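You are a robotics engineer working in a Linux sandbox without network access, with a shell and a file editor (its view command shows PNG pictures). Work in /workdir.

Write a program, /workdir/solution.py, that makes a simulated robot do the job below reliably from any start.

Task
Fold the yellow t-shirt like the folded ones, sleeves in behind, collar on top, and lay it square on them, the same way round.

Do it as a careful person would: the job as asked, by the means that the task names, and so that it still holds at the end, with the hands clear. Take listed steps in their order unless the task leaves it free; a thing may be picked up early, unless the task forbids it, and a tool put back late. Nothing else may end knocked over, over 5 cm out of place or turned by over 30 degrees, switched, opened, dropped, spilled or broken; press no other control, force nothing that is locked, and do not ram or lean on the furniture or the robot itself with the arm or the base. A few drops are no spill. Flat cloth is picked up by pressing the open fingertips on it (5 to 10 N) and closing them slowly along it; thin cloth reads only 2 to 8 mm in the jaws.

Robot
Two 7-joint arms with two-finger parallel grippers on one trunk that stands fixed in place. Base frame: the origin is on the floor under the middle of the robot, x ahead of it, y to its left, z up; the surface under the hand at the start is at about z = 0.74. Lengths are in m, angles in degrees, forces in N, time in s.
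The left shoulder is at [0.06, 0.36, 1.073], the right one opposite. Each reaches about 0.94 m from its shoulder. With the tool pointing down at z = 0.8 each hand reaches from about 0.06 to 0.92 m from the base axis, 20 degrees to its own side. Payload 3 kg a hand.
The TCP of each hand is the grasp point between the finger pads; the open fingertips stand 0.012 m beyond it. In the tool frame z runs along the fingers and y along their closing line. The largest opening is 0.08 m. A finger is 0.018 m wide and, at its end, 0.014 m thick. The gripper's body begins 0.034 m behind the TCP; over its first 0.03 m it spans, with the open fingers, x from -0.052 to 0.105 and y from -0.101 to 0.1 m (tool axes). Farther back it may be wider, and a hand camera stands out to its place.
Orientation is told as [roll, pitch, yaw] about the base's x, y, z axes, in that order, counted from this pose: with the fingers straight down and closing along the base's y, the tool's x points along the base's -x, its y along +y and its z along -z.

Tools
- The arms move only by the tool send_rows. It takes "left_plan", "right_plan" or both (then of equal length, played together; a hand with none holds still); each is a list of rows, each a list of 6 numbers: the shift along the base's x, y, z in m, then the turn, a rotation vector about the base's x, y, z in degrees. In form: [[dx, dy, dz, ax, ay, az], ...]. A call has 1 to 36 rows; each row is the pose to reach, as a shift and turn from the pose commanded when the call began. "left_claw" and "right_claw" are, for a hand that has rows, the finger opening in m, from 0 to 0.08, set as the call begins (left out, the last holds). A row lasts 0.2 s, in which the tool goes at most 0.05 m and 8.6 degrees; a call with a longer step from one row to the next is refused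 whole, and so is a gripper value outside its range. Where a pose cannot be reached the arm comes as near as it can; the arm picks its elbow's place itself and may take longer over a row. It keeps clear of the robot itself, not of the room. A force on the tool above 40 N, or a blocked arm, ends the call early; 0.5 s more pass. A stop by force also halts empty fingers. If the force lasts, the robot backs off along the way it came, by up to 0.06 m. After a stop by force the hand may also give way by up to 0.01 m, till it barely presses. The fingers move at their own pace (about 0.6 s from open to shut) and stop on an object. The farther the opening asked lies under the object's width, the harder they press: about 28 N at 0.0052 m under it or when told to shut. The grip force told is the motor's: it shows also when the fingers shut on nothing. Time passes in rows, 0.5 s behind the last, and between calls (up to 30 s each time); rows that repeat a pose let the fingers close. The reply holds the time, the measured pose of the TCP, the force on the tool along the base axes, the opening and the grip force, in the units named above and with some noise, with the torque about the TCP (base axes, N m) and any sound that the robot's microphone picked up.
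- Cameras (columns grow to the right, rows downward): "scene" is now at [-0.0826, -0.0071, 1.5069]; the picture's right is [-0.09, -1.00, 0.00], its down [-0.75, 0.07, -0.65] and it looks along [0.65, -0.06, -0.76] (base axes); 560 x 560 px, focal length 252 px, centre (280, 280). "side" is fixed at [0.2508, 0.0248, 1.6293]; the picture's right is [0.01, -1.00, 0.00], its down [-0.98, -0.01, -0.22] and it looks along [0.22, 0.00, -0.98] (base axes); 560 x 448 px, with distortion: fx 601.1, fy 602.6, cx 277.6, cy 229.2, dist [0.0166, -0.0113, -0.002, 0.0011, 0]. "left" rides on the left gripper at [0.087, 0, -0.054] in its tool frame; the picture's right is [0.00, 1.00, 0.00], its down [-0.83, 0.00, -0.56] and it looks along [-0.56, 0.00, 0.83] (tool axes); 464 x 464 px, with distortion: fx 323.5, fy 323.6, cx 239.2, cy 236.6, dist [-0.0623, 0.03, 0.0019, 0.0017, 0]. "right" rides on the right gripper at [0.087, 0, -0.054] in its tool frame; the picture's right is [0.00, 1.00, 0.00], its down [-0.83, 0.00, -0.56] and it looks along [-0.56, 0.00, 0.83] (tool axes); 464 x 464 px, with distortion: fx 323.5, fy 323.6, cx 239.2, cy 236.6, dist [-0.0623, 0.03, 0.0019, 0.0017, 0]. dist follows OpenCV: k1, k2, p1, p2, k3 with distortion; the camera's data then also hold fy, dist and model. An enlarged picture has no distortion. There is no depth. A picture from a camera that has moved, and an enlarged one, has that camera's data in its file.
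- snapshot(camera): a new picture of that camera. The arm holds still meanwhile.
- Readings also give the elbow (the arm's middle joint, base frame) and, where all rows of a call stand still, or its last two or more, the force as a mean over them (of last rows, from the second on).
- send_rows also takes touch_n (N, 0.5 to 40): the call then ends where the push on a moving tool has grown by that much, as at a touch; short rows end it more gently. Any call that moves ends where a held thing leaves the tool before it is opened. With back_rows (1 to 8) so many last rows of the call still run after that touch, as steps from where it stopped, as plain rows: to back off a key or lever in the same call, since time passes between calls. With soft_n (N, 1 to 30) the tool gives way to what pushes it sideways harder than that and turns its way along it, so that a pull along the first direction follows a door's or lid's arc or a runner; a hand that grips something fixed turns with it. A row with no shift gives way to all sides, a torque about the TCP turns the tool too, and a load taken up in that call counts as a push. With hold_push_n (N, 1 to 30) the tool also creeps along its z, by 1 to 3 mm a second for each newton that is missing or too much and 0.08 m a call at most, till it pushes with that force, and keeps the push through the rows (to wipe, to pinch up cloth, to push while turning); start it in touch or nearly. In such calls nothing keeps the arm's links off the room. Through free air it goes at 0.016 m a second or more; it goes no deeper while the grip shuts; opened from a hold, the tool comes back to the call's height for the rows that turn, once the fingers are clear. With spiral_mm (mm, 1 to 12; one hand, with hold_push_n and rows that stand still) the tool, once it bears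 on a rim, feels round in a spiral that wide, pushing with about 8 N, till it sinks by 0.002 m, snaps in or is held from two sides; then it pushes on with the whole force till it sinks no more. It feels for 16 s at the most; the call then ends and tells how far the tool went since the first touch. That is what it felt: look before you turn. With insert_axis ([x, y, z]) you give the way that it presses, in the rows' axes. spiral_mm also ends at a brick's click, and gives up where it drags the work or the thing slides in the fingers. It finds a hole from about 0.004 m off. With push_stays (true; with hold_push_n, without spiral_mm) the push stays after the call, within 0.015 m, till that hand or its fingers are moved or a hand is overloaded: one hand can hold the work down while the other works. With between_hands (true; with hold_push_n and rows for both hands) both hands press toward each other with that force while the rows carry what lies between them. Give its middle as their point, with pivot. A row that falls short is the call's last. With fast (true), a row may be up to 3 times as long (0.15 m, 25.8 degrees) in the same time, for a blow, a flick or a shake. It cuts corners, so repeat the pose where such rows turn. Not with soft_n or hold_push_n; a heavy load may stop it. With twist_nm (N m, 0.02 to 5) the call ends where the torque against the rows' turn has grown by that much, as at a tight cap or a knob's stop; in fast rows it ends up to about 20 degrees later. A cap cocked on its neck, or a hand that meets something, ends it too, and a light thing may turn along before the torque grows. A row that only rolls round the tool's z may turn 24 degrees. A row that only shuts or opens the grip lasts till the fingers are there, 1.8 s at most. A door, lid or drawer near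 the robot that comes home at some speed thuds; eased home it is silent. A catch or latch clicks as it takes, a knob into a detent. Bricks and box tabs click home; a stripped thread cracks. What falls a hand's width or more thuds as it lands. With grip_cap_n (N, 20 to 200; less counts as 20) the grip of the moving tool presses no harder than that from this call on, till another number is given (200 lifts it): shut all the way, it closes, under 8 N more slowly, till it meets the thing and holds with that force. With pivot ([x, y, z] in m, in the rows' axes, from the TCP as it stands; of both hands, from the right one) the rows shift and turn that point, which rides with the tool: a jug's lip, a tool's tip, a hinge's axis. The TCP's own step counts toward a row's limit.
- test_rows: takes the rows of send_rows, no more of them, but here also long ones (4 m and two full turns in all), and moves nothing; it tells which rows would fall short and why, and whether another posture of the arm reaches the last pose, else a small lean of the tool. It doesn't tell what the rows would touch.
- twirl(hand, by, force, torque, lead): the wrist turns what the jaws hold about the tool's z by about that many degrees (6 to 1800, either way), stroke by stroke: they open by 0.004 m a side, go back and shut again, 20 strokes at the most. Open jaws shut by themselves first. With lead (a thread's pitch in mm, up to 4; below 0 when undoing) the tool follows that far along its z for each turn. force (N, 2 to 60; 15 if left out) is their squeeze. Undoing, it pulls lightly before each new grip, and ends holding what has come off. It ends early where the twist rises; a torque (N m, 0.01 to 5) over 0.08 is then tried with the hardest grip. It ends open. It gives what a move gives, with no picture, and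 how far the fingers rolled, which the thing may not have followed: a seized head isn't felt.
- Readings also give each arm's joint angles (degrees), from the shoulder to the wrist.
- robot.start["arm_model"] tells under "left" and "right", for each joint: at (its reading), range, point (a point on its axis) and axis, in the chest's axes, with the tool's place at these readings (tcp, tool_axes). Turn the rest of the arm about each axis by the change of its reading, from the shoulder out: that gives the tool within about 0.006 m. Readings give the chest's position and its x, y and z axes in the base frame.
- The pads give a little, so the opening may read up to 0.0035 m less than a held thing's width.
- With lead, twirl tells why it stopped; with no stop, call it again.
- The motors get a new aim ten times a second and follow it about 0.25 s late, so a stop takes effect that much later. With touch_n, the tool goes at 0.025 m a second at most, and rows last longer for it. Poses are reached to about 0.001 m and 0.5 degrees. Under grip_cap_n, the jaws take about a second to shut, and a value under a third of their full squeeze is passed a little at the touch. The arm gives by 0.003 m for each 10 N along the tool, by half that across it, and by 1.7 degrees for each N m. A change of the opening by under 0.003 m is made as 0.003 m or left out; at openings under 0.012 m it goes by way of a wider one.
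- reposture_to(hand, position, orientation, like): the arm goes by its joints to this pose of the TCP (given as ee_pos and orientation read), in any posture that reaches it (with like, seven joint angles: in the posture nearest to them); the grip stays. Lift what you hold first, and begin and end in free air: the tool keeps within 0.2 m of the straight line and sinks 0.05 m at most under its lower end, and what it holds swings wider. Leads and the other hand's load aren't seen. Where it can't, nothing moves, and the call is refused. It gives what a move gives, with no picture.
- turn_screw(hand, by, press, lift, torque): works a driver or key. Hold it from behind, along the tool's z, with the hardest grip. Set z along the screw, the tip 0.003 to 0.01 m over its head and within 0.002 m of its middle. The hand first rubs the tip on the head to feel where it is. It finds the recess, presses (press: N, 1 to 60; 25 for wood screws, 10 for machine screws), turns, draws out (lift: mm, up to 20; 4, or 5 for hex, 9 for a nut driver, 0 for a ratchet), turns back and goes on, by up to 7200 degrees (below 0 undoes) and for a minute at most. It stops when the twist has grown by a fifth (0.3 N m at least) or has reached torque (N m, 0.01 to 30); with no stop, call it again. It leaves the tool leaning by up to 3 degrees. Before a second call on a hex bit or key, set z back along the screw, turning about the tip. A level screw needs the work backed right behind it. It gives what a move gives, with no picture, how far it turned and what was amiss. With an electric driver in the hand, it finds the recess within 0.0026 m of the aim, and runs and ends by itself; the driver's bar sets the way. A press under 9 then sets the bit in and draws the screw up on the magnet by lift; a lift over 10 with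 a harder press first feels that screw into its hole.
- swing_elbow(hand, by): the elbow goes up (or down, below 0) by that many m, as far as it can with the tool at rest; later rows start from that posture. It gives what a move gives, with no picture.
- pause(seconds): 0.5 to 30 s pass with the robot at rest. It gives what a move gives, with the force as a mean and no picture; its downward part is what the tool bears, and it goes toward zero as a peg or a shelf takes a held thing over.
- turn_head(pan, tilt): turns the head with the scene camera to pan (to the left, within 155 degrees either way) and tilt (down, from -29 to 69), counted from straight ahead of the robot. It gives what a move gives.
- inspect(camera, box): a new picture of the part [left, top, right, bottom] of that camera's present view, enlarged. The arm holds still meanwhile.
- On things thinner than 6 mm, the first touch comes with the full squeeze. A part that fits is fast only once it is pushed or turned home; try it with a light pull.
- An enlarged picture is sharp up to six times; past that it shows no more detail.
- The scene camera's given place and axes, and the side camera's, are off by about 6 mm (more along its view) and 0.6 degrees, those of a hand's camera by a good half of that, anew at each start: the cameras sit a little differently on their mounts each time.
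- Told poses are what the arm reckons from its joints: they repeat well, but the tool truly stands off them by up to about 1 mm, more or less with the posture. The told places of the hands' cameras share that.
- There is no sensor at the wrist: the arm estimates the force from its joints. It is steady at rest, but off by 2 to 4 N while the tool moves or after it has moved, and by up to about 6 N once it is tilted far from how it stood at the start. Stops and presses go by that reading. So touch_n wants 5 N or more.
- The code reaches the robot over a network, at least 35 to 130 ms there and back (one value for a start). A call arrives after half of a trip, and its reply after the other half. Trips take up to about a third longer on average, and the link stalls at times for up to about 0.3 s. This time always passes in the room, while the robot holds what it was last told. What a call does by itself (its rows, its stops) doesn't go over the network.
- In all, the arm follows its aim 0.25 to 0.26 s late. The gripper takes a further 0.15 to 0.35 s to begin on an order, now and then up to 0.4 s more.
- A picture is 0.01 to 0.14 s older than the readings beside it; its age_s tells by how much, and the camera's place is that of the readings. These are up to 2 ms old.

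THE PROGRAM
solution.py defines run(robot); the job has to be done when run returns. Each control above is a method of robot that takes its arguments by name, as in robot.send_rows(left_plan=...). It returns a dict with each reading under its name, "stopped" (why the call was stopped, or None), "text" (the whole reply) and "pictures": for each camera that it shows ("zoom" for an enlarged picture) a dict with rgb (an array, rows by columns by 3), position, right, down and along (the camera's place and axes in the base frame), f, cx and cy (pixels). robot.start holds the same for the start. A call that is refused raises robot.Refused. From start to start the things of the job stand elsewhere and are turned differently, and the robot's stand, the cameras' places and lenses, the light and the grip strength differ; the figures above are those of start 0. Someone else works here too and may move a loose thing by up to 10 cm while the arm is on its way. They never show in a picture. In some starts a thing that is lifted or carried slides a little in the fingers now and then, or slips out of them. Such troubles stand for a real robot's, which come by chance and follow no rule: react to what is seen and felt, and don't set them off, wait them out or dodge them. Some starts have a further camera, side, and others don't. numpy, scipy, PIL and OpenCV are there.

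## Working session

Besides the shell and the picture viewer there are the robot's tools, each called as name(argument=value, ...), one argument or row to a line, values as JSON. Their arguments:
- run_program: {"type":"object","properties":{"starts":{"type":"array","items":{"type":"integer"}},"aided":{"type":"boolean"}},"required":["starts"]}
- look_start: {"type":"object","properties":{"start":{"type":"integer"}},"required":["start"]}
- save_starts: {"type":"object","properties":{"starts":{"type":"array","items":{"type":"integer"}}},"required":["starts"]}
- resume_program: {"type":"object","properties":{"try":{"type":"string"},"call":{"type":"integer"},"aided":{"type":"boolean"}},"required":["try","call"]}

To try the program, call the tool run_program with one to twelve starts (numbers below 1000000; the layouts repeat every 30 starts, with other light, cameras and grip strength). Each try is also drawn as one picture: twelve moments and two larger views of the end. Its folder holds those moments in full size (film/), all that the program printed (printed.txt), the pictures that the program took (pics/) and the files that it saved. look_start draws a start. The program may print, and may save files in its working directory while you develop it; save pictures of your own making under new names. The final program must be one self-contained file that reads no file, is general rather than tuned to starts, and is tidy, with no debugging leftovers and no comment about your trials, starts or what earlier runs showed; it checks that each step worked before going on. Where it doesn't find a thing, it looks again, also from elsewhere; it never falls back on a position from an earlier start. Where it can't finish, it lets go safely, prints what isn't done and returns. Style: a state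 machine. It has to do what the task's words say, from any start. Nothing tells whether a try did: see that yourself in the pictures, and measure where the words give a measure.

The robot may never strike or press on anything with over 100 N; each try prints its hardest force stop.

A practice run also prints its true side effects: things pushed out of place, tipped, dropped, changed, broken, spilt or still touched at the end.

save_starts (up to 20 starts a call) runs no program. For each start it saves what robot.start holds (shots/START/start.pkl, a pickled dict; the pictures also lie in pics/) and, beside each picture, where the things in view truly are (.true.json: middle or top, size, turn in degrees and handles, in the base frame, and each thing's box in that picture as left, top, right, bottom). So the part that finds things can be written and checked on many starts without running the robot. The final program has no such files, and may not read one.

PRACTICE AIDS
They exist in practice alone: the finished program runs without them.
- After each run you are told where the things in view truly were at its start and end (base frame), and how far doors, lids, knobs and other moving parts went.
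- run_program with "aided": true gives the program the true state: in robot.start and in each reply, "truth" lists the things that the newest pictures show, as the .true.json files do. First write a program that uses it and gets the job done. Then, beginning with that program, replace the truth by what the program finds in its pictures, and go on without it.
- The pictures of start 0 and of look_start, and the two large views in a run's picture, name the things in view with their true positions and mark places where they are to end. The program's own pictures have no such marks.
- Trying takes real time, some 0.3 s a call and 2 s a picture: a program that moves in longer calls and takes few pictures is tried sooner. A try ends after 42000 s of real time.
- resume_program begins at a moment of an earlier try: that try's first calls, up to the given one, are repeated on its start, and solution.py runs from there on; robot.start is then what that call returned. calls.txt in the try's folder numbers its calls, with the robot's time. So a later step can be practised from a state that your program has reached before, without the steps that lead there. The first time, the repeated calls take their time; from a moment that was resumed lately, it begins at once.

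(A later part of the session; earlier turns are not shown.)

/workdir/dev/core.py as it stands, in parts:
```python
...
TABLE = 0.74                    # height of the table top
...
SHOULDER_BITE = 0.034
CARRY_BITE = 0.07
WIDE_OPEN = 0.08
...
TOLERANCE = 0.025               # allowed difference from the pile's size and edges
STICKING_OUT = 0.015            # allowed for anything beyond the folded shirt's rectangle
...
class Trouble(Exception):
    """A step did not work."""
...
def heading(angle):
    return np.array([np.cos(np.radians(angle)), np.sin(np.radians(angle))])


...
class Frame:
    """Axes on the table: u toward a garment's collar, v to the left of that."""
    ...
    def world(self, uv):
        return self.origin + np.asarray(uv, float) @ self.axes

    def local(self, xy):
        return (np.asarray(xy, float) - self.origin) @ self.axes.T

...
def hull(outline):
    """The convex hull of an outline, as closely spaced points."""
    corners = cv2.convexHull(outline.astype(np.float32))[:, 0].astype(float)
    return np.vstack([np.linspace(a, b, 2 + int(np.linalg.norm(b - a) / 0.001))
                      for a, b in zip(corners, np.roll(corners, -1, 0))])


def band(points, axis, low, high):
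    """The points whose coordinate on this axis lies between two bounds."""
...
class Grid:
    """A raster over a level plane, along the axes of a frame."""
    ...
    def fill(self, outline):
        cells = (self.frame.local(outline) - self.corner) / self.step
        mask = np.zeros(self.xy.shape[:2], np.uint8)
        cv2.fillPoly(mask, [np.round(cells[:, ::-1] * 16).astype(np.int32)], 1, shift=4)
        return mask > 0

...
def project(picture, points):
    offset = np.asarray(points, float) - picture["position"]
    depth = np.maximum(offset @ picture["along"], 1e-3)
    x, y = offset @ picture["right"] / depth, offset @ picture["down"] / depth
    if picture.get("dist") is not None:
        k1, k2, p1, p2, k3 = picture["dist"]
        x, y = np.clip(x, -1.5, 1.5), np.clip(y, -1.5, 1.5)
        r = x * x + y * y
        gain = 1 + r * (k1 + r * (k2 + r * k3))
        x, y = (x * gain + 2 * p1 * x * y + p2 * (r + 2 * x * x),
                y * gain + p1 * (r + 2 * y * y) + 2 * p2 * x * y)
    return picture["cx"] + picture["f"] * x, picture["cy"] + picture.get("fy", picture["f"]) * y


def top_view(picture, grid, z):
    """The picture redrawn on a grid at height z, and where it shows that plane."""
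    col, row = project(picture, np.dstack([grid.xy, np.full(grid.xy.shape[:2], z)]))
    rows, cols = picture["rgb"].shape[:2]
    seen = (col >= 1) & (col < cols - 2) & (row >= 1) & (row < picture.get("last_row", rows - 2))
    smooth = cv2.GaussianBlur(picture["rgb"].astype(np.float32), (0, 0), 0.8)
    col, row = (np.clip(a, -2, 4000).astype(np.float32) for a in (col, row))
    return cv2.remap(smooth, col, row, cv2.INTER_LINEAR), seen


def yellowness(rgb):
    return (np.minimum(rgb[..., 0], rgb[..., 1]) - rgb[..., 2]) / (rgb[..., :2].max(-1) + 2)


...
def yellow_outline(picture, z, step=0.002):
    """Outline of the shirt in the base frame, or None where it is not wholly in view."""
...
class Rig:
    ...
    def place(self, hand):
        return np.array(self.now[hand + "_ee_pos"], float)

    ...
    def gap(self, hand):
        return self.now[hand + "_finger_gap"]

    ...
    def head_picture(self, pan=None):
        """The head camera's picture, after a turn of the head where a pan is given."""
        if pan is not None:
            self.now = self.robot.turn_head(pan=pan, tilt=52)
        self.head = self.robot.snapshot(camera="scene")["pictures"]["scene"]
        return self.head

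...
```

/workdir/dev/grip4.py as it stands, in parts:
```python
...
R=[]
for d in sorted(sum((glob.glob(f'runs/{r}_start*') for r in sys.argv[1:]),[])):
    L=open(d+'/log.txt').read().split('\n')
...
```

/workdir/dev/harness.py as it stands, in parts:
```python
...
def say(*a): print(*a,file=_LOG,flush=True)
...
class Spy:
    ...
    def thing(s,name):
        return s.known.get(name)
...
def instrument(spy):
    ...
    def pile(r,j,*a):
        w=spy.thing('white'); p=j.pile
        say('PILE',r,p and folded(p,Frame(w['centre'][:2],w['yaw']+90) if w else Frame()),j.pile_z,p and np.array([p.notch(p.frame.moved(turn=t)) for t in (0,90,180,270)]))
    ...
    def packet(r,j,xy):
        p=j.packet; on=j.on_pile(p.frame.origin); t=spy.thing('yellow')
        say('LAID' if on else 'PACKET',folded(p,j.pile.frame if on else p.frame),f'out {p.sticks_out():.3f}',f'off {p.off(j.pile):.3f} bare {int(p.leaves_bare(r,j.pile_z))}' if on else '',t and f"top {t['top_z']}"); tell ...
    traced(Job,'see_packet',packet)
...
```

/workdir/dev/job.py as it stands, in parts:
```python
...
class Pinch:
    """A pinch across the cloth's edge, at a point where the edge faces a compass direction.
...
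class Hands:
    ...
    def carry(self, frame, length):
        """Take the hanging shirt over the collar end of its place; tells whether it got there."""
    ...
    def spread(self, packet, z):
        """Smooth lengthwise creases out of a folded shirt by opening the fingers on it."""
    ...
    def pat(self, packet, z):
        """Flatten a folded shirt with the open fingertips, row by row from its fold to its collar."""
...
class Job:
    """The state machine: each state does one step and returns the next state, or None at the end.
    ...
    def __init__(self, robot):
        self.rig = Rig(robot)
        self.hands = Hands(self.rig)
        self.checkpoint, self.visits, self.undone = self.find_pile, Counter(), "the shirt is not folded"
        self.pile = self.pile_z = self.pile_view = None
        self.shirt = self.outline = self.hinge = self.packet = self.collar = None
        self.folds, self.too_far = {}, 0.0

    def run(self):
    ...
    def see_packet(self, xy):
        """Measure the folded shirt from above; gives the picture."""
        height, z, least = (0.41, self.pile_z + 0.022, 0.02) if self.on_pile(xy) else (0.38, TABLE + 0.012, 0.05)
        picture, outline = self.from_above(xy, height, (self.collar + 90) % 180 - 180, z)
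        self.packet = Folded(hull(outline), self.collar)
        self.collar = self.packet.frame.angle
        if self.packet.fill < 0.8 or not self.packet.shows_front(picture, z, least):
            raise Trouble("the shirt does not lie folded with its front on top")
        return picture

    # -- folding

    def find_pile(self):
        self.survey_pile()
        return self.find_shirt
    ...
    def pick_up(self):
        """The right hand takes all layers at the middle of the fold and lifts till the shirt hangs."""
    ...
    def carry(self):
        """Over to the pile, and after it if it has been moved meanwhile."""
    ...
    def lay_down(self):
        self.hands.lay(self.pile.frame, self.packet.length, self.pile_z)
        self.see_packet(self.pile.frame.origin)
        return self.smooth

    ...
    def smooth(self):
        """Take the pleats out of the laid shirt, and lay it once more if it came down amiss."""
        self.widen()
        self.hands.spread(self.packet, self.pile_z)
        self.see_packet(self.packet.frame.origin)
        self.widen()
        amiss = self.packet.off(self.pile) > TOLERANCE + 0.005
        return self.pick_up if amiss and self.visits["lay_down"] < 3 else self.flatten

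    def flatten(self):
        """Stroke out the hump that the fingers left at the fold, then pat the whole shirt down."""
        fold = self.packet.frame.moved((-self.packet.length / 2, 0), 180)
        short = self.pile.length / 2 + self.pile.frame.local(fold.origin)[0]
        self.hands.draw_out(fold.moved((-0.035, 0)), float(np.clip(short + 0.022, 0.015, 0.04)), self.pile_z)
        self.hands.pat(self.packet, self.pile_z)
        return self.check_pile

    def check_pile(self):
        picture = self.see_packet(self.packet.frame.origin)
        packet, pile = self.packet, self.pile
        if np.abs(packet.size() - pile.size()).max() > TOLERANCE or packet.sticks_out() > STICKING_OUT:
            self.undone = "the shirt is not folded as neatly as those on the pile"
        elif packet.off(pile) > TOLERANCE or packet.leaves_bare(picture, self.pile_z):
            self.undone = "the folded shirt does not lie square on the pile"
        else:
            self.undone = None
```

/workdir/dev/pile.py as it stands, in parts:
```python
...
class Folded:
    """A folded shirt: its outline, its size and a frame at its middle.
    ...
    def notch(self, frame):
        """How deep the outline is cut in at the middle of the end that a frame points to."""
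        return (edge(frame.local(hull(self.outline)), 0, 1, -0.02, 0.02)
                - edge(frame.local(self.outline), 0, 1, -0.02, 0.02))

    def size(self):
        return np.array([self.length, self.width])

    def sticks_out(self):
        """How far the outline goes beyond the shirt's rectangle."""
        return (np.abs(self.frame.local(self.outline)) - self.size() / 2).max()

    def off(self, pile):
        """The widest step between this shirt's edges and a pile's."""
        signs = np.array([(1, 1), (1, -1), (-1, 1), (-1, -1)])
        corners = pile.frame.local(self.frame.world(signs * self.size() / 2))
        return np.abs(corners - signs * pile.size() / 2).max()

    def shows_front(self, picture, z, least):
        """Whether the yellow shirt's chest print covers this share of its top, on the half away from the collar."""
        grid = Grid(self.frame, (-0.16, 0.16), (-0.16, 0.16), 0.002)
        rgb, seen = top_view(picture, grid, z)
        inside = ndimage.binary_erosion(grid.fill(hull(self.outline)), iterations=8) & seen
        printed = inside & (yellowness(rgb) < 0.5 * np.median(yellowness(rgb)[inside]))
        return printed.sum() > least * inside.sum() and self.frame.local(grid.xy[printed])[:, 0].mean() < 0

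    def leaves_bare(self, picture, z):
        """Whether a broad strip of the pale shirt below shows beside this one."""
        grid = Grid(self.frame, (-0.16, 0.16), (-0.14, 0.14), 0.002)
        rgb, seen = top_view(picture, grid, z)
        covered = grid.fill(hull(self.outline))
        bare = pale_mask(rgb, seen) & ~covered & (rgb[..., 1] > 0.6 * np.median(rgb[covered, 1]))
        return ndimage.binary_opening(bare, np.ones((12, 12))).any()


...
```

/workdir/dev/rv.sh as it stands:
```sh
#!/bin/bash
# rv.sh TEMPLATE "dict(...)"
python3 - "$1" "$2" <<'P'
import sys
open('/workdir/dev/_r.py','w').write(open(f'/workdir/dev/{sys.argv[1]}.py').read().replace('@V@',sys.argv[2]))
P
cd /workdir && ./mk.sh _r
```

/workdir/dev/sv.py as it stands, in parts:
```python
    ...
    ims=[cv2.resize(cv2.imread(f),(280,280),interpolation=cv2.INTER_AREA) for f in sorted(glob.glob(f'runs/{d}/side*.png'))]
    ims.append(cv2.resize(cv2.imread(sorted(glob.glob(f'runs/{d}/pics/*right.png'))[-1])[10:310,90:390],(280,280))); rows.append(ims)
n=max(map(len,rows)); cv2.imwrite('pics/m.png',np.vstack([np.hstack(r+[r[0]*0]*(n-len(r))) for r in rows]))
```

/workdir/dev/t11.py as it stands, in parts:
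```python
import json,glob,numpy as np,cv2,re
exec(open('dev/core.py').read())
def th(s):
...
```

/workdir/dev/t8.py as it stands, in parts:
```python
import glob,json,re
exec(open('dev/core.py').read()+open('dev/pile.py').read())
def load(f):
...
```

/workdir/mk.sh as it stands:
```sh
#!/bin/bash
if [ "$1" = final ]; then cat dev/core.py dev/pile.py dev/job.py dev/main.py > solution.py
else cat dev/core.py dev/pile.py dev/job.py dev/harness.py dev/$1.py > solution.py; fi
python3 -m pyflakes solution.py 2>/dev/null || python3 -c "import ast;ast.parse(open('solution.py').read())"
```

View /workdir/pics/m.png

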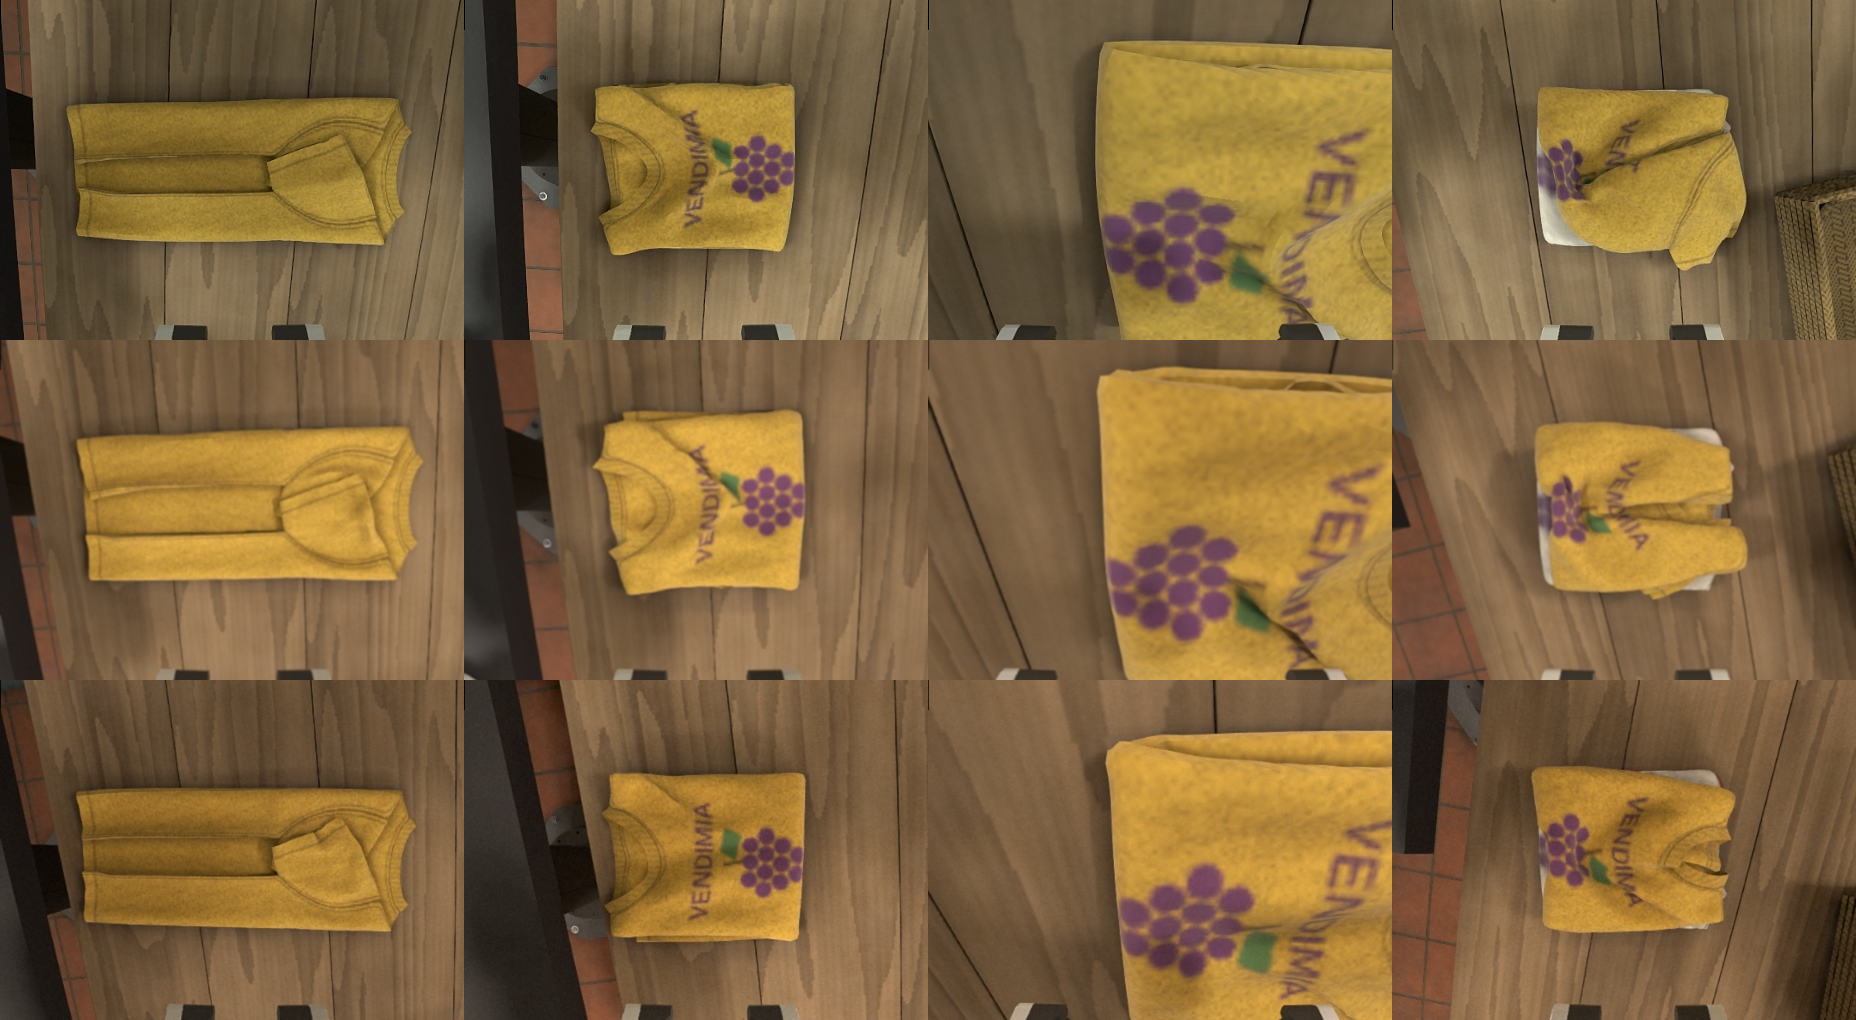

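View /workdir/pics/h.png

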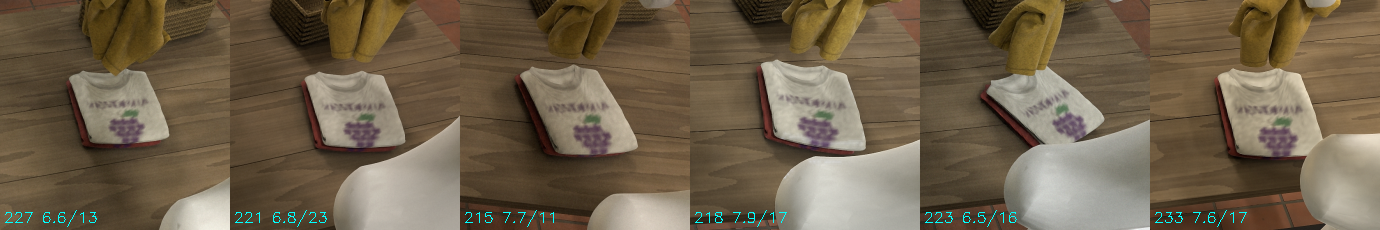

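```bash
cd /workdir; for s in 227 221; do echo $s; grep ^PILE runs/051_start$s/log.txt | tail -1; grep -B4 '^PACKET' runs/051_start$s/log.txt | cut -c1-110 | head -4; grep -B1 -A12 'STATE pick_up' runs/051_start$s/log.txt | cut -c1-130; done
cat > dev/r13.py <<'E'
def experiment(spy):
    V=dict(pre='',cover=-0.004,side=0.0,stop='',z=0.771); V.update(@V@); say(V); globals().update({k:v for k,v in V.items() if k.isupper()})
    j=Job(spy); rig=j.rig; H=j.hands; rig.upright={'left':[11.8,-2.5,5.0,135.9,0.1,46.6,16.7],'right':[11.3,0.9,4.5,126.0,-0.1,53.1,15.8]}
    f=Frame(*V['pile']); j.pile=Folded(hull(f.world(np.array([(1,1),(1,-1),(-1,-1),(-1,1)])*[0.1115,0.091])),f.angle); j.pile_z=V['z']; j.collar=V['collar']
    def corners(F): t=spy.thing('yellow'); return (F.local(np.array(t['own_corners'])[2:,:2])*1000).round().astype(int).tolist()
    def hang():
        rig.head_picture(); t=spy.thing('yellow'); d=rig.place('right')[2]-np.array(t['own_corners']+[t['neck']])[:,2]; print(f"{rig.gap('right')*1000:.1f}/{rig.now['right_grip_force']:.0f}",(d*1000).round().astype(int),end=' | ')
    def laid(): p=j.packet; print(f"{p.length*1000:.0f}x{p.width*1000:.0f} off {p.off(j.pile)*1000:.0f} top {spy.thing('yellow')['top_z']}",corners(f),end=' | ')
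    j.see_packet(np.array(V['at']))
    for c in V['pre']:
        if c=='s': H.spread(j.packet,TABLE)
        if c=='p': H.pat(j.packet,TABLE)
    if V['pre']: j.see_packet(j.packet.frame.origin); print(f"{j.packet.length*1000:.0f}x{j.packet.width*1000:.0f}",spy.thing('yellow')['top_z'],corners(j.packet.frame),end=' | ')
    init=Pinch.__init__
    def shifted(s,at,outward,yaw,opening,cover): init(s,at+V['side']*heading(outward-90),outward,yaw,opening,V['cover'])
    Pinch.__init__=shifted
    j.pick_up(); hang()
    if V['stop']=='lift': return
    H.carry(f,j.packet.length); hang(); j.collar=f.angle
    j.lay_down(); laid()
    if V['stop']=='lay': return
    j.smooth(); j.flatten(); j.check_pile(); laid(); print(j.undone)
E
```

```text
227
PILE True d=[-0.006  0.003] a=1.3 0.221x0.180 fill 0.95 0.7713272427580307 [0.011 0.    0.001 0.001]
#85 snapshot {'camera': 'scene'}
#86 inspect {'camera': 'scene', 'box': [215, 238, 325, 348]}
#87 repo t=130.3 w=1768 | r [0.41,-0.133,1.036] [0,23,-86] Fz=3.1 gap=23.6 g=0 E=[-0.04,-0.25,1.36] 
#88 snapshot {'camera': 'right'}
#96 inspect {'camera': 'scene', 'box': [284, 205, 388, 308]}
STATE pick_up
#97 send t=144.2 w=1807 right_=0.07 | r [0.475,-0.086,0.852] [0,0,94] Fz=2.1 gap=70.0 g=0 E=[0.2,-0.29,1.36] 
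#98 snapshot {'camera': 'right'}
closeup [ 0.003 -0.006] 0.99
#99 send t=145.5 w=1826 | r [0.478,-0.074,0.769] [0,0,95] Fz=1.4 gap=70.0 g=0 E=[0.26,-0.26,1.31] 
#100 send t=147.5 w=1896 hold_p=9.4 | r [0.478,-0.074,0.759] [0,0,95] Fz=6.4 gap=70.0 g=0 E=[0.26,-0.26,1.31] 
#101 send t=149.5 w=1961 hold_p=9.4 | r [0.479,-0.074,0.758] [0,0,95] Fz=9.6 gap=70.2 g=0 E=[0.26,-0.26,1.31] 
#102 send t=155.3 w=2182 hold_p=9.4 right_=0.0 | r [0.479,-0.074,0.759] [0,0,94] Fz=9.7 gap=8.2 g=18 E=[0.26,-0.26,1.31] 
PINCH [8.2]
#103 send t=158.1 w=2284 | r [0.379,-0.082,1.026] [0,0,95] Fz=-0.3 gap=7.8 g=17 E=[0.02,-0.35,1.4] 
STATE carry
#104 send t=164.5 w=2526 | r [0.639,-0.442,1.026] [0,0,-96] Fz=0.0 gap=6.6 g=13 E=[0.19,-0.38,1.37] 
#105 inspect {'camera': 'scene', 'box': [284, 205, 388, 308]}
221
PILE True d=[-0.003  0.004] a=0.4 0.224x0.183 fill 0.95 0.771843960305202 [0.01  0.    0.    0.001]
#86 snapshot {'camera': 'scene'}
#87 inspect {'camera': 'scene', 'box': [190, 202, 340, 352]}
#88 repo t=115.2 w=1386 | r [0.413,-0.169,1.036] [0,23,-93] Fz=0.9 gap=23.9 g=0 E=[-0.05,-0.16,1.3] 
#89 snapshot {'camera': 'right'}
#97 inspect {'camera': 'scene', 'box': [308, 163, 451, 306]}
STATE pick_up
#98 send t=128.9 w=1421 right_=0.07 | r [0.492,-0.121,0.851] [0,0,89] Fz=-0.9 gap=69.8 g=0 E=[0.2,-0.3,1.36] 
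#99 snapshot {'camera': 'right'}
closeup [-0.001 -0.005] 0.99
#100 send t=130.3 w=1441 | r [0.493,-0.107,0.769] [0,0,89] Fz=-0.9 gap=69.8 g=0 E=[0.26,-0.27,1.32] 
#101 send t=132.3 w=1506 hold_p=8.0 | r [0.493,-0.106,0.757] [0,0,89] Fz=8.0 gap=69.8 g=1 E=[0.27,-0.27,1.31] 
#102 send t=135.5 w=1613 hold_p=8.0 right_=0.0 | r [0.494,-0.106,0.757] [0,0,88] Fz=8.7 gap=7.7 g=26 E=[0.27,-0.27,1.31] 
PINCH [7.7]
#103 send t=138.2 w=1706 | r [0.391,-0.105,1.027] [0,0,89] Fz=-4.0 gap=7.7 g=26 E=[0.02,-0.35,1.4] 
STATE carry
#104 send t=144.8 w=1942 | r [0.574,-0.563,1.027] [0,0,-102] Fz=-1.3 gap=6.8 g=23 E=[0.15,-0.4,1.38] 
#105 inspect {'camera': 'scene', 'box': [308, 163, 451, 306]}
HEAD (array([0., 0.]), 0.0)
```

```bash
cd /workdir; dev/rv.sh r13 "dict(pile=((0.548,-0.433),-5.7),at=(0.40,-0.076),collar=184,stop='lay')"
```

```text
(no output)
```

resume_program(
  try="051_start227",
  call=96,
  aided=true,
)

```text
start 227: the program ran to its end; ended at 180 s after 19 calls; force stops 0; side effects: none; picture: runs/052_start227/film.png
truly, at the start (base frame, m): yellow t-shirt middle [0.532, -0.066, 0.742], its own corners (two of the hem, then the upper outer ends) [[0.311, -0.246, 0.742], [0.291, 0.087, 0.742], [0.63, 0.193, 0.742], [0.662, -0.31, 0.743]], the middle of its top edge [0.735, -0.053, 0.742], 100% lying open; folded white t-shirt middle [0.554, -0.437, 0.771], turned -97.0 degrees; folded red t-shirt middle [0.564, -0.44, 0.75], turned -99.0 degrees
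truly, at the end (base frame, m): yellow t-shirt middle [0.559, -0.433, 0.801], its own corners (two of the hem, then the upper outer ends) [[0.632, -0.431, 0.794], [0.608, -0.44, 0.783], [0.679, -0.511, 0.75], [0.527, -0.364, 0.783]], the middle of its top edge [0.635, -0.455, 0.796], 24% lying open; folded white t-shirt middle [0.554, -0.437, 0.771], turned -97.0 degrees; folded red t-shirt middle [0.564, -0.44, 0.75], turned -99.0 degrees; linen basket middle [0.835, -0.62, 0.785], turned -82.0 degrees
8.2/18 [163 197 144  51 167] | 6.8/14 [169 217 230  61 170] | 214x178 off 22 top 0.843 [[138, -65], [-28, 67]] |
```

```bash
cd /workdir; dev/rv.sh r13 "dict(pile=((0.548,-0.433),-5.7),at=(0.40,-0.076),collar=184,stop='lay',pre='s')"
```

```text
(no output)
```

resume_program(
  try="051_start227",
  call=96,
  aided=true,
)

```text
start 227: the program ran to its end; ended at 146 s after 3 calls; force stops 0; side effects: none; picture: runs/053_start227/film.png
truly, at the start (base frame, m): yellow t-shirt middle [0.532, -0.066, 0.742], its own corners (two of the hem, then the upper outer ends) [[0.311, -0.246, 0.742], [0.291, 0.087, 0.742], [0.63, 0.193, 0.742], [0.662, -0.31, 0.743]], the middle of its top edge [0.735, -0.053, 0.742], 100% lying open; folded white t-shirt middle [0.554, -0.437, 0.771], turned -97.0 degrees; folded red t-shirt middle [0.564, -0.44, 0.75], turned -99.0 degrees
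truly, at the end (base frame, m): yellow t-shirt middle [0.408, -0.074, 0.755], its own corners (two of the hem, then the upper outer ends) [[0.32, -0.101, 0.755], [0.316, -0.058, 0.752], [0.408, -0.005, 0.75], [0.442, -0.156, 0.751]], the middle of its top edge [0.3, -0.087, 0.746], 26% lying open; folded white t-shirt middle [0.554, -0.437, 0.771], turned -97.0 degrees; folded red t-shirt middle [0.564, -0.44, 0.75], turned -99.0 degrees
EXC Trouble('a hand did not get where it was sent')
```

```bash
cd /workdir; dev/rv.sh r13 "dict(pile=((0.548,-0.433),-5.7),at=(0.40,-0.076),collar=184,stop='lay',CARRY_BITE=0.08,cover=0.0)"
```

```text
(no output)
```

resume_program(
  try="051_start227",
  call=96,
  aided=true,
)

```text
start 227: the program ran to its end; ended at 182 s after 19 calls; force stops 0; side effects: none; picture: runs/054_start227/film.png
truly, at the start (base frame, m): yellow t-shirt middle [0.532, -0.066, 0.742], its own corners (two of the hem, then the upper outer ends) [[0.311, -0.246, 0.742], [0.291, 0.087, 0.742], [0.63, 0.193, 0.742], [0.662, -0.31, 0.743]], the middle of its top edge [0.735, -0.053, 0.742], 100% lying open; folded white t-shirt middle [0.554, -0.437, 0.771], turned -97.0 degrees; folded red t-shirt middle [0.564, -0.44, 0.75], turned -99.0 degrees
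truly, at the end (base frame, m): yellow t-shirt middle [0.542, -0.433, 0.802], its own corners (two of the hem, then the upper outer ends) [[0.625, -0.407, 0.81], [0.636, -0.462, 0.791], [0.56, -0.503, 0.792], [0.517, -0.347, 0.79]], the middle of its top edge [0.638, -0.421, 0.807], 21% lying open; folded white t-shirt middle [0.554, -0.437, 0.771], turned -97.0 degrees; folded red t-shirt middle [0.564, -0.44, 0.75], turned -99.0 degrees; linen basket middle [0.835, -0.62, 0.785], turned -82.0 degrees
10.5/33 [139 157  72  25 151] | 9.4/29 [143 169  88  38 149] | 207x174 off 20 top 0.836 [[19, -68], [-39, 82]] |
```

```bash
cd /workdir; cat > dev/steps.py <<'E'
"""steps.py DIR... : the right-hand pictures behind the PACKET and LAID lines of each try, in a row"""
import sys,glob,cv2,numpy as np
rows=[]
for d in sys.argv[1:]:
    fs=sorted(glob.glob(f'runs/{d}/pics/*right.png')); L=open(f'runs/{d}/log.txt').read().split('\n'); S=[i for i,l in enumerate(L) if "snapshot {'camera': 'right'}" in l]; fs=fs[-len(S):]; ims=[]
    for f in [f for f,i in zip(fs,S) if L[i+1].startswith(('PACKET','LAID','TROUBLE','Trace'))]:
        im=cv2.resize(cv2.imread(f)[40:280,90:390],(250,200),interpolation=cv2.INTER_AREA); g=min(2.0,max(1,190/np.percentile(im[...,2],97))); ims.append(np.clip(im*g,0,255).astype('u1'))
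    cv2.putText(ims[0],d,(3,15),0,0.5,(255,255,0),1); rows.append(ims)
m=max(map(len,rows)); cv2.imwrite('pics/m.png',np.vstack([np.hstack(r+[r[0]*0]*(m-len(r))) for r in rows]))
E
python3 dev/steps.py 052_start227 053_start227 054_start227
```

```text
(no output)
```

View /workdir/pics/m.png

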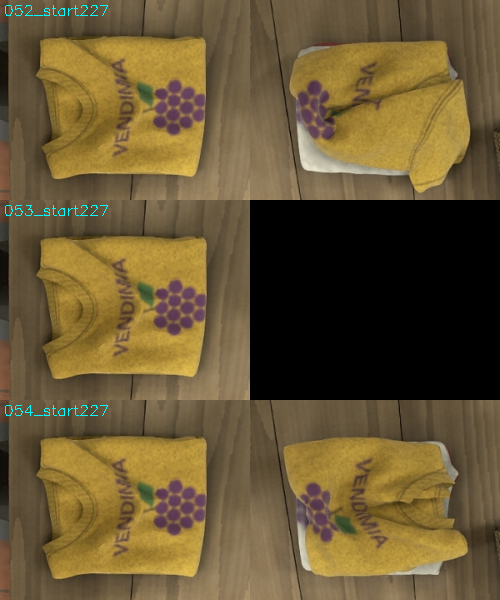

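```bash
cd /workdir; dev/rv.sh r13 "dict(pile=((0.548,-0.433),-5.7),at=(0.40,-0.076),collar=184,CARRY_BITE=0.08,cover=-0.004)"
```

```text
(no output)
```

resume_program(
  try="051_start227",
  call=96,
  aided=true,
)

```text
start 227: the program ran to its end; ended at 245 s after 60 calls; force stops 0; side effects: none; picture: runs/055_start227/film.png
truly, at the start (base frame, m): yellow t-shirt middle [0.532, -0.066, 0.742], its own corners (two of the hem, then the upper outer ends) [[0.311, -0.246, 0.742], [0.291, 0.087, 0.742], [0.63, 0.193, 0.742], [0.662, -0.31, 0.743]], the middle of its top edge [0.735, -0.053, 0.742], 100% lying open; folded white t-shirt middle [0.554, -0.437, 0.771], turned -97.0 degrees; folded red t-shirt middle [0.564, -0.44, 0.75], turned -99.0 degrees
truly, at the end (base frame, m): yellow t-shirt middle [0.533, -0.434, 0.795], its own corners (two of the hem, then the upper outer ends) [[0.627, -0.418, 0.801], [0.61, -0.482, 0.797], [0.54, -0.503, 0.783], [0.519, -0.344, 0.786]], the middle of its top edge [0.643, -0.43, 0.791], 28% lying open; folded white t-shirt middle [0.554, -0.437, 0.771], turned -97.0 degrees; folded red t-shirt middle [0.564, -0.44, 0.75], turned -99.0 degrees; linen basket middle [0.835, -0.62, 0.785], turned -82.0 degrees
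8.3/35 [140 154  69  29 153] | 8.0/34 [141 160  76  38 154] | 212x173 off 19 top 0.831 [[0, -59], [-36, 85]] | 218x195 off 18 top 0.812 [[-1, -70], [-38, 86]] | None
```

```bash
cd /workdir; dev/rv.sh r13 "dict(pile=((0.485,-0.543),-12.6),at=(0.412,-0.107),collar=179,CARRY_BITE=0.08,cover=-0.004)"
```

```text
(no output)
```

resume_program(
  try="051_start221",
  call=97,
  aided=true,
)

```text
start 221: the program ran to its end; ended at 231 s after 61 calls; force stops 0; side effects: none; picture: runs/056_start221/film.png
truly, at the start (base frame, m): yellow t-shirt middle [0.549, -0.114, 0.742], its own corners (two of the hem, then the upper outer ends) [[0.311, -0.27, 0.742], [0.325, 0.062, 0.742], [0.675, 0.133, 0.743], [0.653, -0.371, 0.743]], the middle of its top edge [0.752, -0.123, 0.742], 100% lying open; folded white t-shirt middle [0.487, -0.548, 0.771], turned -103.0 degrees; folded red t-shirt middle [0.497, -0.549, 0.75], turned -106.0 degrees
truly, at the end (base frame, m): yellow t-shirt middle [0.478, -0.547, 0.793], its own corners (two of the hem, then the upper outer ends) [[0.577, -0.538, 0.788], [0.559, -0.584, 0.789], [0.47, -0.631, 0.783], [0.492, -0.453, 0.779]], the middle of its top edge [0.581, -0.571, 0.783], 29% lying open; folded white t-shirt middle [0.487, -0.549, 0.771], turned -104.0 degrees; folded red t-shirt middle [0.497, -0.549, 0.75], turned -106.0 degrees
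9.0/22 [147 140  55  56 151] | 7.7/19 [157 154  72  68 159] | 203x178 off 29 top 0.842 [[11, -78], [-12, 89]] | 224x202 off 15 top 0.81 [[5, -89], [-13, 89]] | None
```

```bash
cd /workdir; python3 dev/steps.py 055_start227 056_start221
```

```text
(no output)
```

View /workdir/pics/m.png

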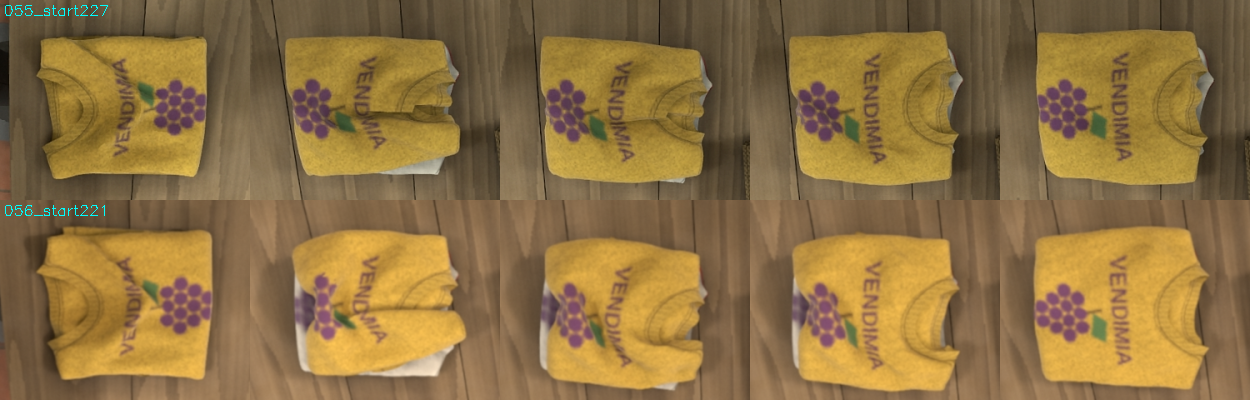

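```bash
cd /workdir; sed -i 's/^CARRY_BITE = 0.07$/CARRY_BITE = 0.08/' dev/core.py; cat runs/051_start227/pics/$(ls runs/051_start227/pics | grep right.json | tail -1) | head -c 700; echo; cat > dev/t12.py <<'E'
import sys,glob,json,cv2,numpy as np
exec(open('dev/core.py').read()+open('dev/pile.py').read())
def load(f):
    p=json.load(open(f[:-3]+'json')); p['rgb']=cv2.imread(f)[...,::-1]
    for k in ('position','right','down','along'): p[k]=np.array(p[k],float)
    p['last_row']=310; return p
def meas(p,z,about):
    o=yellow_outline(p,z); F=Folded(hull(o),about); raw=Folded(o,F.frame.angle)
    grid=Grid(F.frame,(-0.16,0.16),(-0.16,0.16),0.002); rgb,seen=top_view(p,grid,z)
    inside=ndimage.binary_erosion(grid.fill(hull(o)),iterations=8)&seen
    pr=inside&(yellowness(rgb)<0.5*np.median(yellowness(rgb)[inside])); uv=F.frame.local(grid.xy[pr])
    pr2=ndimage.binary_erosion(grid.fill(hull(o)),iterations=8)&seen&(yellowness(rgb)<0.8*np.median(yellowness(rgb)[inside])); uv2=F.frame.local(grid.xy[pr2]); uv2=uv2[uv2[:,0]<0.05]
    return pr.sum()*4e-2,uv[:,1].mean()*1000,len(uv2)*4e-2,*(np.percentile(uv2[:,1],[2,98])*1000),raw.notch(raw.frame)*1000
R=[]
for d in sorted(sum((glob.glob(f'runs/{r}_start*') for r in sys.argv[1:]),[])):
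    fs=sorted(glob.glob(d+'/pics/*right.png')); L=open(d+'/log.txt').read().split('\n'); S=[i for i,l in enumerate(L) if "snapshot {'camera': 'right'}" in l]; fs=fs[-len(S):]
    try:
        a=[f for f,i in zip(fs,S) if L[i+1].startswith('PACKET')][0]; b=[f for f,i in zip(fs,S) if L[i+1].startswith('LAID')][-1]
        A,B=meas(load(a),0.752,180),meas(load(b),0.793,0)
    except Exception as e: print(d,'skip',repr(e)[:50]); continue
    R.append((B[0]/A[0],B[2]/A[2],(B[4]-B[3])/(A[4]-A[3]),(B[4]+B[3])/2,B[1],B[5],A[5],d[5:]))
print('ratio ratio2 span mid meanv notch notch0')
for key in (lambda r:r[1],lambda r:r[2],lambda r:-abs(r[3]),lambda r:r[5]):
    for r in sorted(R,key=key)[:6]: print(*[round(x,2) for x in r[:-1]],r[-1])
    print()
print(np.median([r[:-1] for r in R],0).round(2))
E
python3 dev/t12.py 023 027 031 041 042 047 051
```

```text
{"position": [0.5635, -0.4371, 1.1494], "right": [0.999, -0.0448, 0.0006], "down": [-0.044, -0.9793, 0.1976], "along": [-0.0082, -0.1975, -0.9802], "f": 323.5, "cx": 239.2, "cy": 236.6, "fy": 323.6, "dist": [-0.0623, 0.03, 0.0019, 0.0017, 0], "model": "radial", "age_s": 0.096}
runs/023_start132 skip IndexError('list index out of range')
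ratio ratio2 span mid meanv notch notch0
0.21 0.29 0.65 -22.9 -17.59 6.69 12.64 031_start170
0.38 0.42 0.68 -3.0 3.13 3.24 13.51 042_start224
0.59 0.59 0.78 21.0 10.83 0.8 12.52 051_start227
0.71 0.74 0.95 -4.18 -8.31 8.23 11.82 023_start124
0.74 0.8 0.97 2.0 -1.96 11.44 14.07 031_start174
0.76 0.85 1.02 -4.94 -5.5 11.15 9.9 031_start171

0.21 0.29 0.65 -22.9 -17.59 6.69 12.64 031_start170
0.38 0.42 0.68 -3.0 3.13 3.24 13.51 042_start224
0.59 0.59 0.78 21.0 10.83 0.8 12.52 051_start227
0.71 0.74 0.95 -4.18 -8.31 8.23 11.82 023_start124
0.87 0.87 0.97 2.0 -2.32 13.37 13.32 027_start144
0.74 0.8 0.97 2.0 -1.96 11.44 14.07 031_start174

0.21 0.29 0.65 -22.9 -17.59 6.69 12.64 031_start170
0.59 0.59 0.78 21.0 10.83 0.8 12.52 051_start227
1.0 0.99 1.09 -12.0 -13.13 13.33 8.4 031_start155
1.08 1.08 1.07 11.0 3.69 10.09 7.9 051_start221
0.94 0.96 1.1 -9.44 -12.08 12.26 12.02 023_start138
0.9 0.91 1.04 9.0 5.17 10.66 10.12 023_start121

0.59 0.59 0.78 21.0 10.83 0.8 12.52 051_start227
0.96 0.95 1.03 3.0 1.24 2.49 14.61 031_start153
0.38 0.42 0.68 -3.0 3.13 3.24 13.51 042_start224
0.93 0.94 1.07 2.0 -0.4 4.65 6.43 051_start219
0.84 0.88 1.03 3.68 -3.05 5.04 15.27 042_start192
0.94 0.92 1.02 1.0 -2.43 5.82 10.18 027_start125

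[ 0.94  0.94  1.03  0.   -2.55 11.44 12.24]
```

```bash
cd /workdir; python3 - <<'E'
p='dev/pile.py'; s=open(p).read()
a=s[s.index('    def shows_front('):s.index('    def leaves_bare(')]
b='''    def print_on(self, picture, z, limit):
        """The places on the yellow shirt's top that are less yellow than limit times the rest, and their share."""
        grid = Grid(self.frame, (-0.16, 0.16), (-0.16, 0.16), 0.002)
        rgb, seen = top_view(picture, grid, z)
        inside = ndimage.binary_erosion(grid.fill(hull(self.outline)), iterations=8) & seen
        printed = inside & (yellowness(rgb) < limit * np.median(yellowness(rgb)[inside]))
        return self.frame.local(grid.xy[printed]), printed.sum() / max(inside.sum(), 1)

    def shows_front(self, picture, z, least):
        """Whether the chest print covers this share of the top, on the half away from the collar."""
        places, share = self.print_on(picture, z, 0.5)
        return share > least and places[:, 0].mean() < 0

    def print_width(self, picture, z):
        """How wide the chest print shows; a pleat or a sleeve over the front narrows it."""
        places = band(self.print_on(picture, z, 0.8)[0], 0, -0.16, 0.05)
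        return np.ptp(np.percentile(places[:, 1], [2, 98]))

'''
s=s.replace(a,b); open(p,'w').write(s)
p='dev/job.py'; s=open(p).read()
def rep(a,b):
    global s
    assert s.count(a)==1,a; s=s.replace(a,b)
rep("        self.folds, self.too_far = {}, 0.0\n","        self.folds, self.too_far, self.print_widths = {}, 0.0, []\n")
rep('''            raise Trouble("the shirt does not lie folded with its front on top")
        return picture
''','''            raise Trouble("the shirt does not lie folded with its front on top")
        self.print_widths.append(self.packet.print_width(picture, z))
        return picture

    def front_covered(self):
        return self.print_widths[-1] < 0.88 * self.print_widths[0]
''')
rep('''        amiss = self.packet.off(self.pile) > TOLERANCE + 0.005
''','''        if self.front_covered():
            return self.smooth if self.visits["smooth"] < 3 else self.flatten
        amiss = self.packet.off(self.pile) > TOLERANCE + 0.005
''')
rep('''        if np.abs(packet.size() - pile.size()).max() > TOLERANCE or packet.sticks_out() > STICKING_OUT:
''','''        if self.front_covered():
            self.undone = "a pleat or a sleeve lies over the folded shirt's front"
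        elif np.abs(packet.size() - pile.size()).max() > TOLERANCE or packet.sticks_out() > STICKING_OUT:
''')
open(p,'w').write(s)
p='dev/harness.py'; s=open(p).read()
rep('''f'out {p.sticks_out():.3f}',''','''f'out {p.sticks_out():.3f} w{100*j.print_widths[-1]/j.print_widths[0]:.0f}',''')
open(p,'w').write(s)
E
cat > dev/sum.sh <<'E'
#!/bin/bash
# sum.sh RUN : one line a start
for d in $(ls -d runs/$1_start* | sort -t t -k3 -n); do f=$d/log.txt
echo "${d##*start}: P$(grep -h ^PINCH $f | tail -n +3 | cut -c7- | tr -d ' \n') $(grep -h ^PACKET $f | sed 's/.*a=[^ ]* //;s/ fill.*//' | tr '\n' ' ') $(grep -h ^LAID $f | sed -n '1p;x;$p;x;h;$p' | cut -c6- | sed 's/fill [^ ]*//;s/^/=> /;s/bare 0//;s/None//;s/out 0.00[0-9]//' | tr '\n' ' ') n$(grep -c ^LAID $f) $(grep -c "!!" $f | sed "s/^0$//;s/.$/&stop/") $(grep -h -E '^(TROUBLE|Trace)' $f | tr '\n' ';')" | sed 's/0\.\([0-9][0-9][0-9]\)/\1/g;s/  */ /g'; done
E
./mk.sh e11; python3 dev/mock.py | tail -c 330; dev/sum.sh 051 | head -2
```

```text
=[-0.  0.] a=-0.1 0.225x0.183 fill 0.99 out 0.001 w100 off 0.001 bare 0 top 0 > smooth LAID d=[-0.  0.] a=0.1 0.225x0.183 fill 0.99 out 0.001 w100 off 0.001 bare 0 top 0 > flatten DRAW 162 0.023 > check_pile LAID d=[-0. -0.] a=0.1 0.225x0.184 fill 0.99 out 0.001 w100 off 0.001 bare 0 top 0 150
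The shirt lies folded on the pile.
213: P[2.4,3.7][7.1] 238x184 => d=[-006 -012] a=-3.8 235x175 off 023 top 831 => d=[-007 -011] a=-3.7 234x178 off 021 top 0.83 => d=[-007 -011] a=-3.4 234x176 off 022 top 821 n5 
214: P[2.7,2.9][6.9] 232x203 => d=[-011 -001] a=-3.6 206x177 off 025 top 848 => d=[-008 -002] a=-5.1 212x183 off 021 top 848 => d=[-007 -0. ] a=-2.2 223x191 off 010 top 0.82 n3 
```

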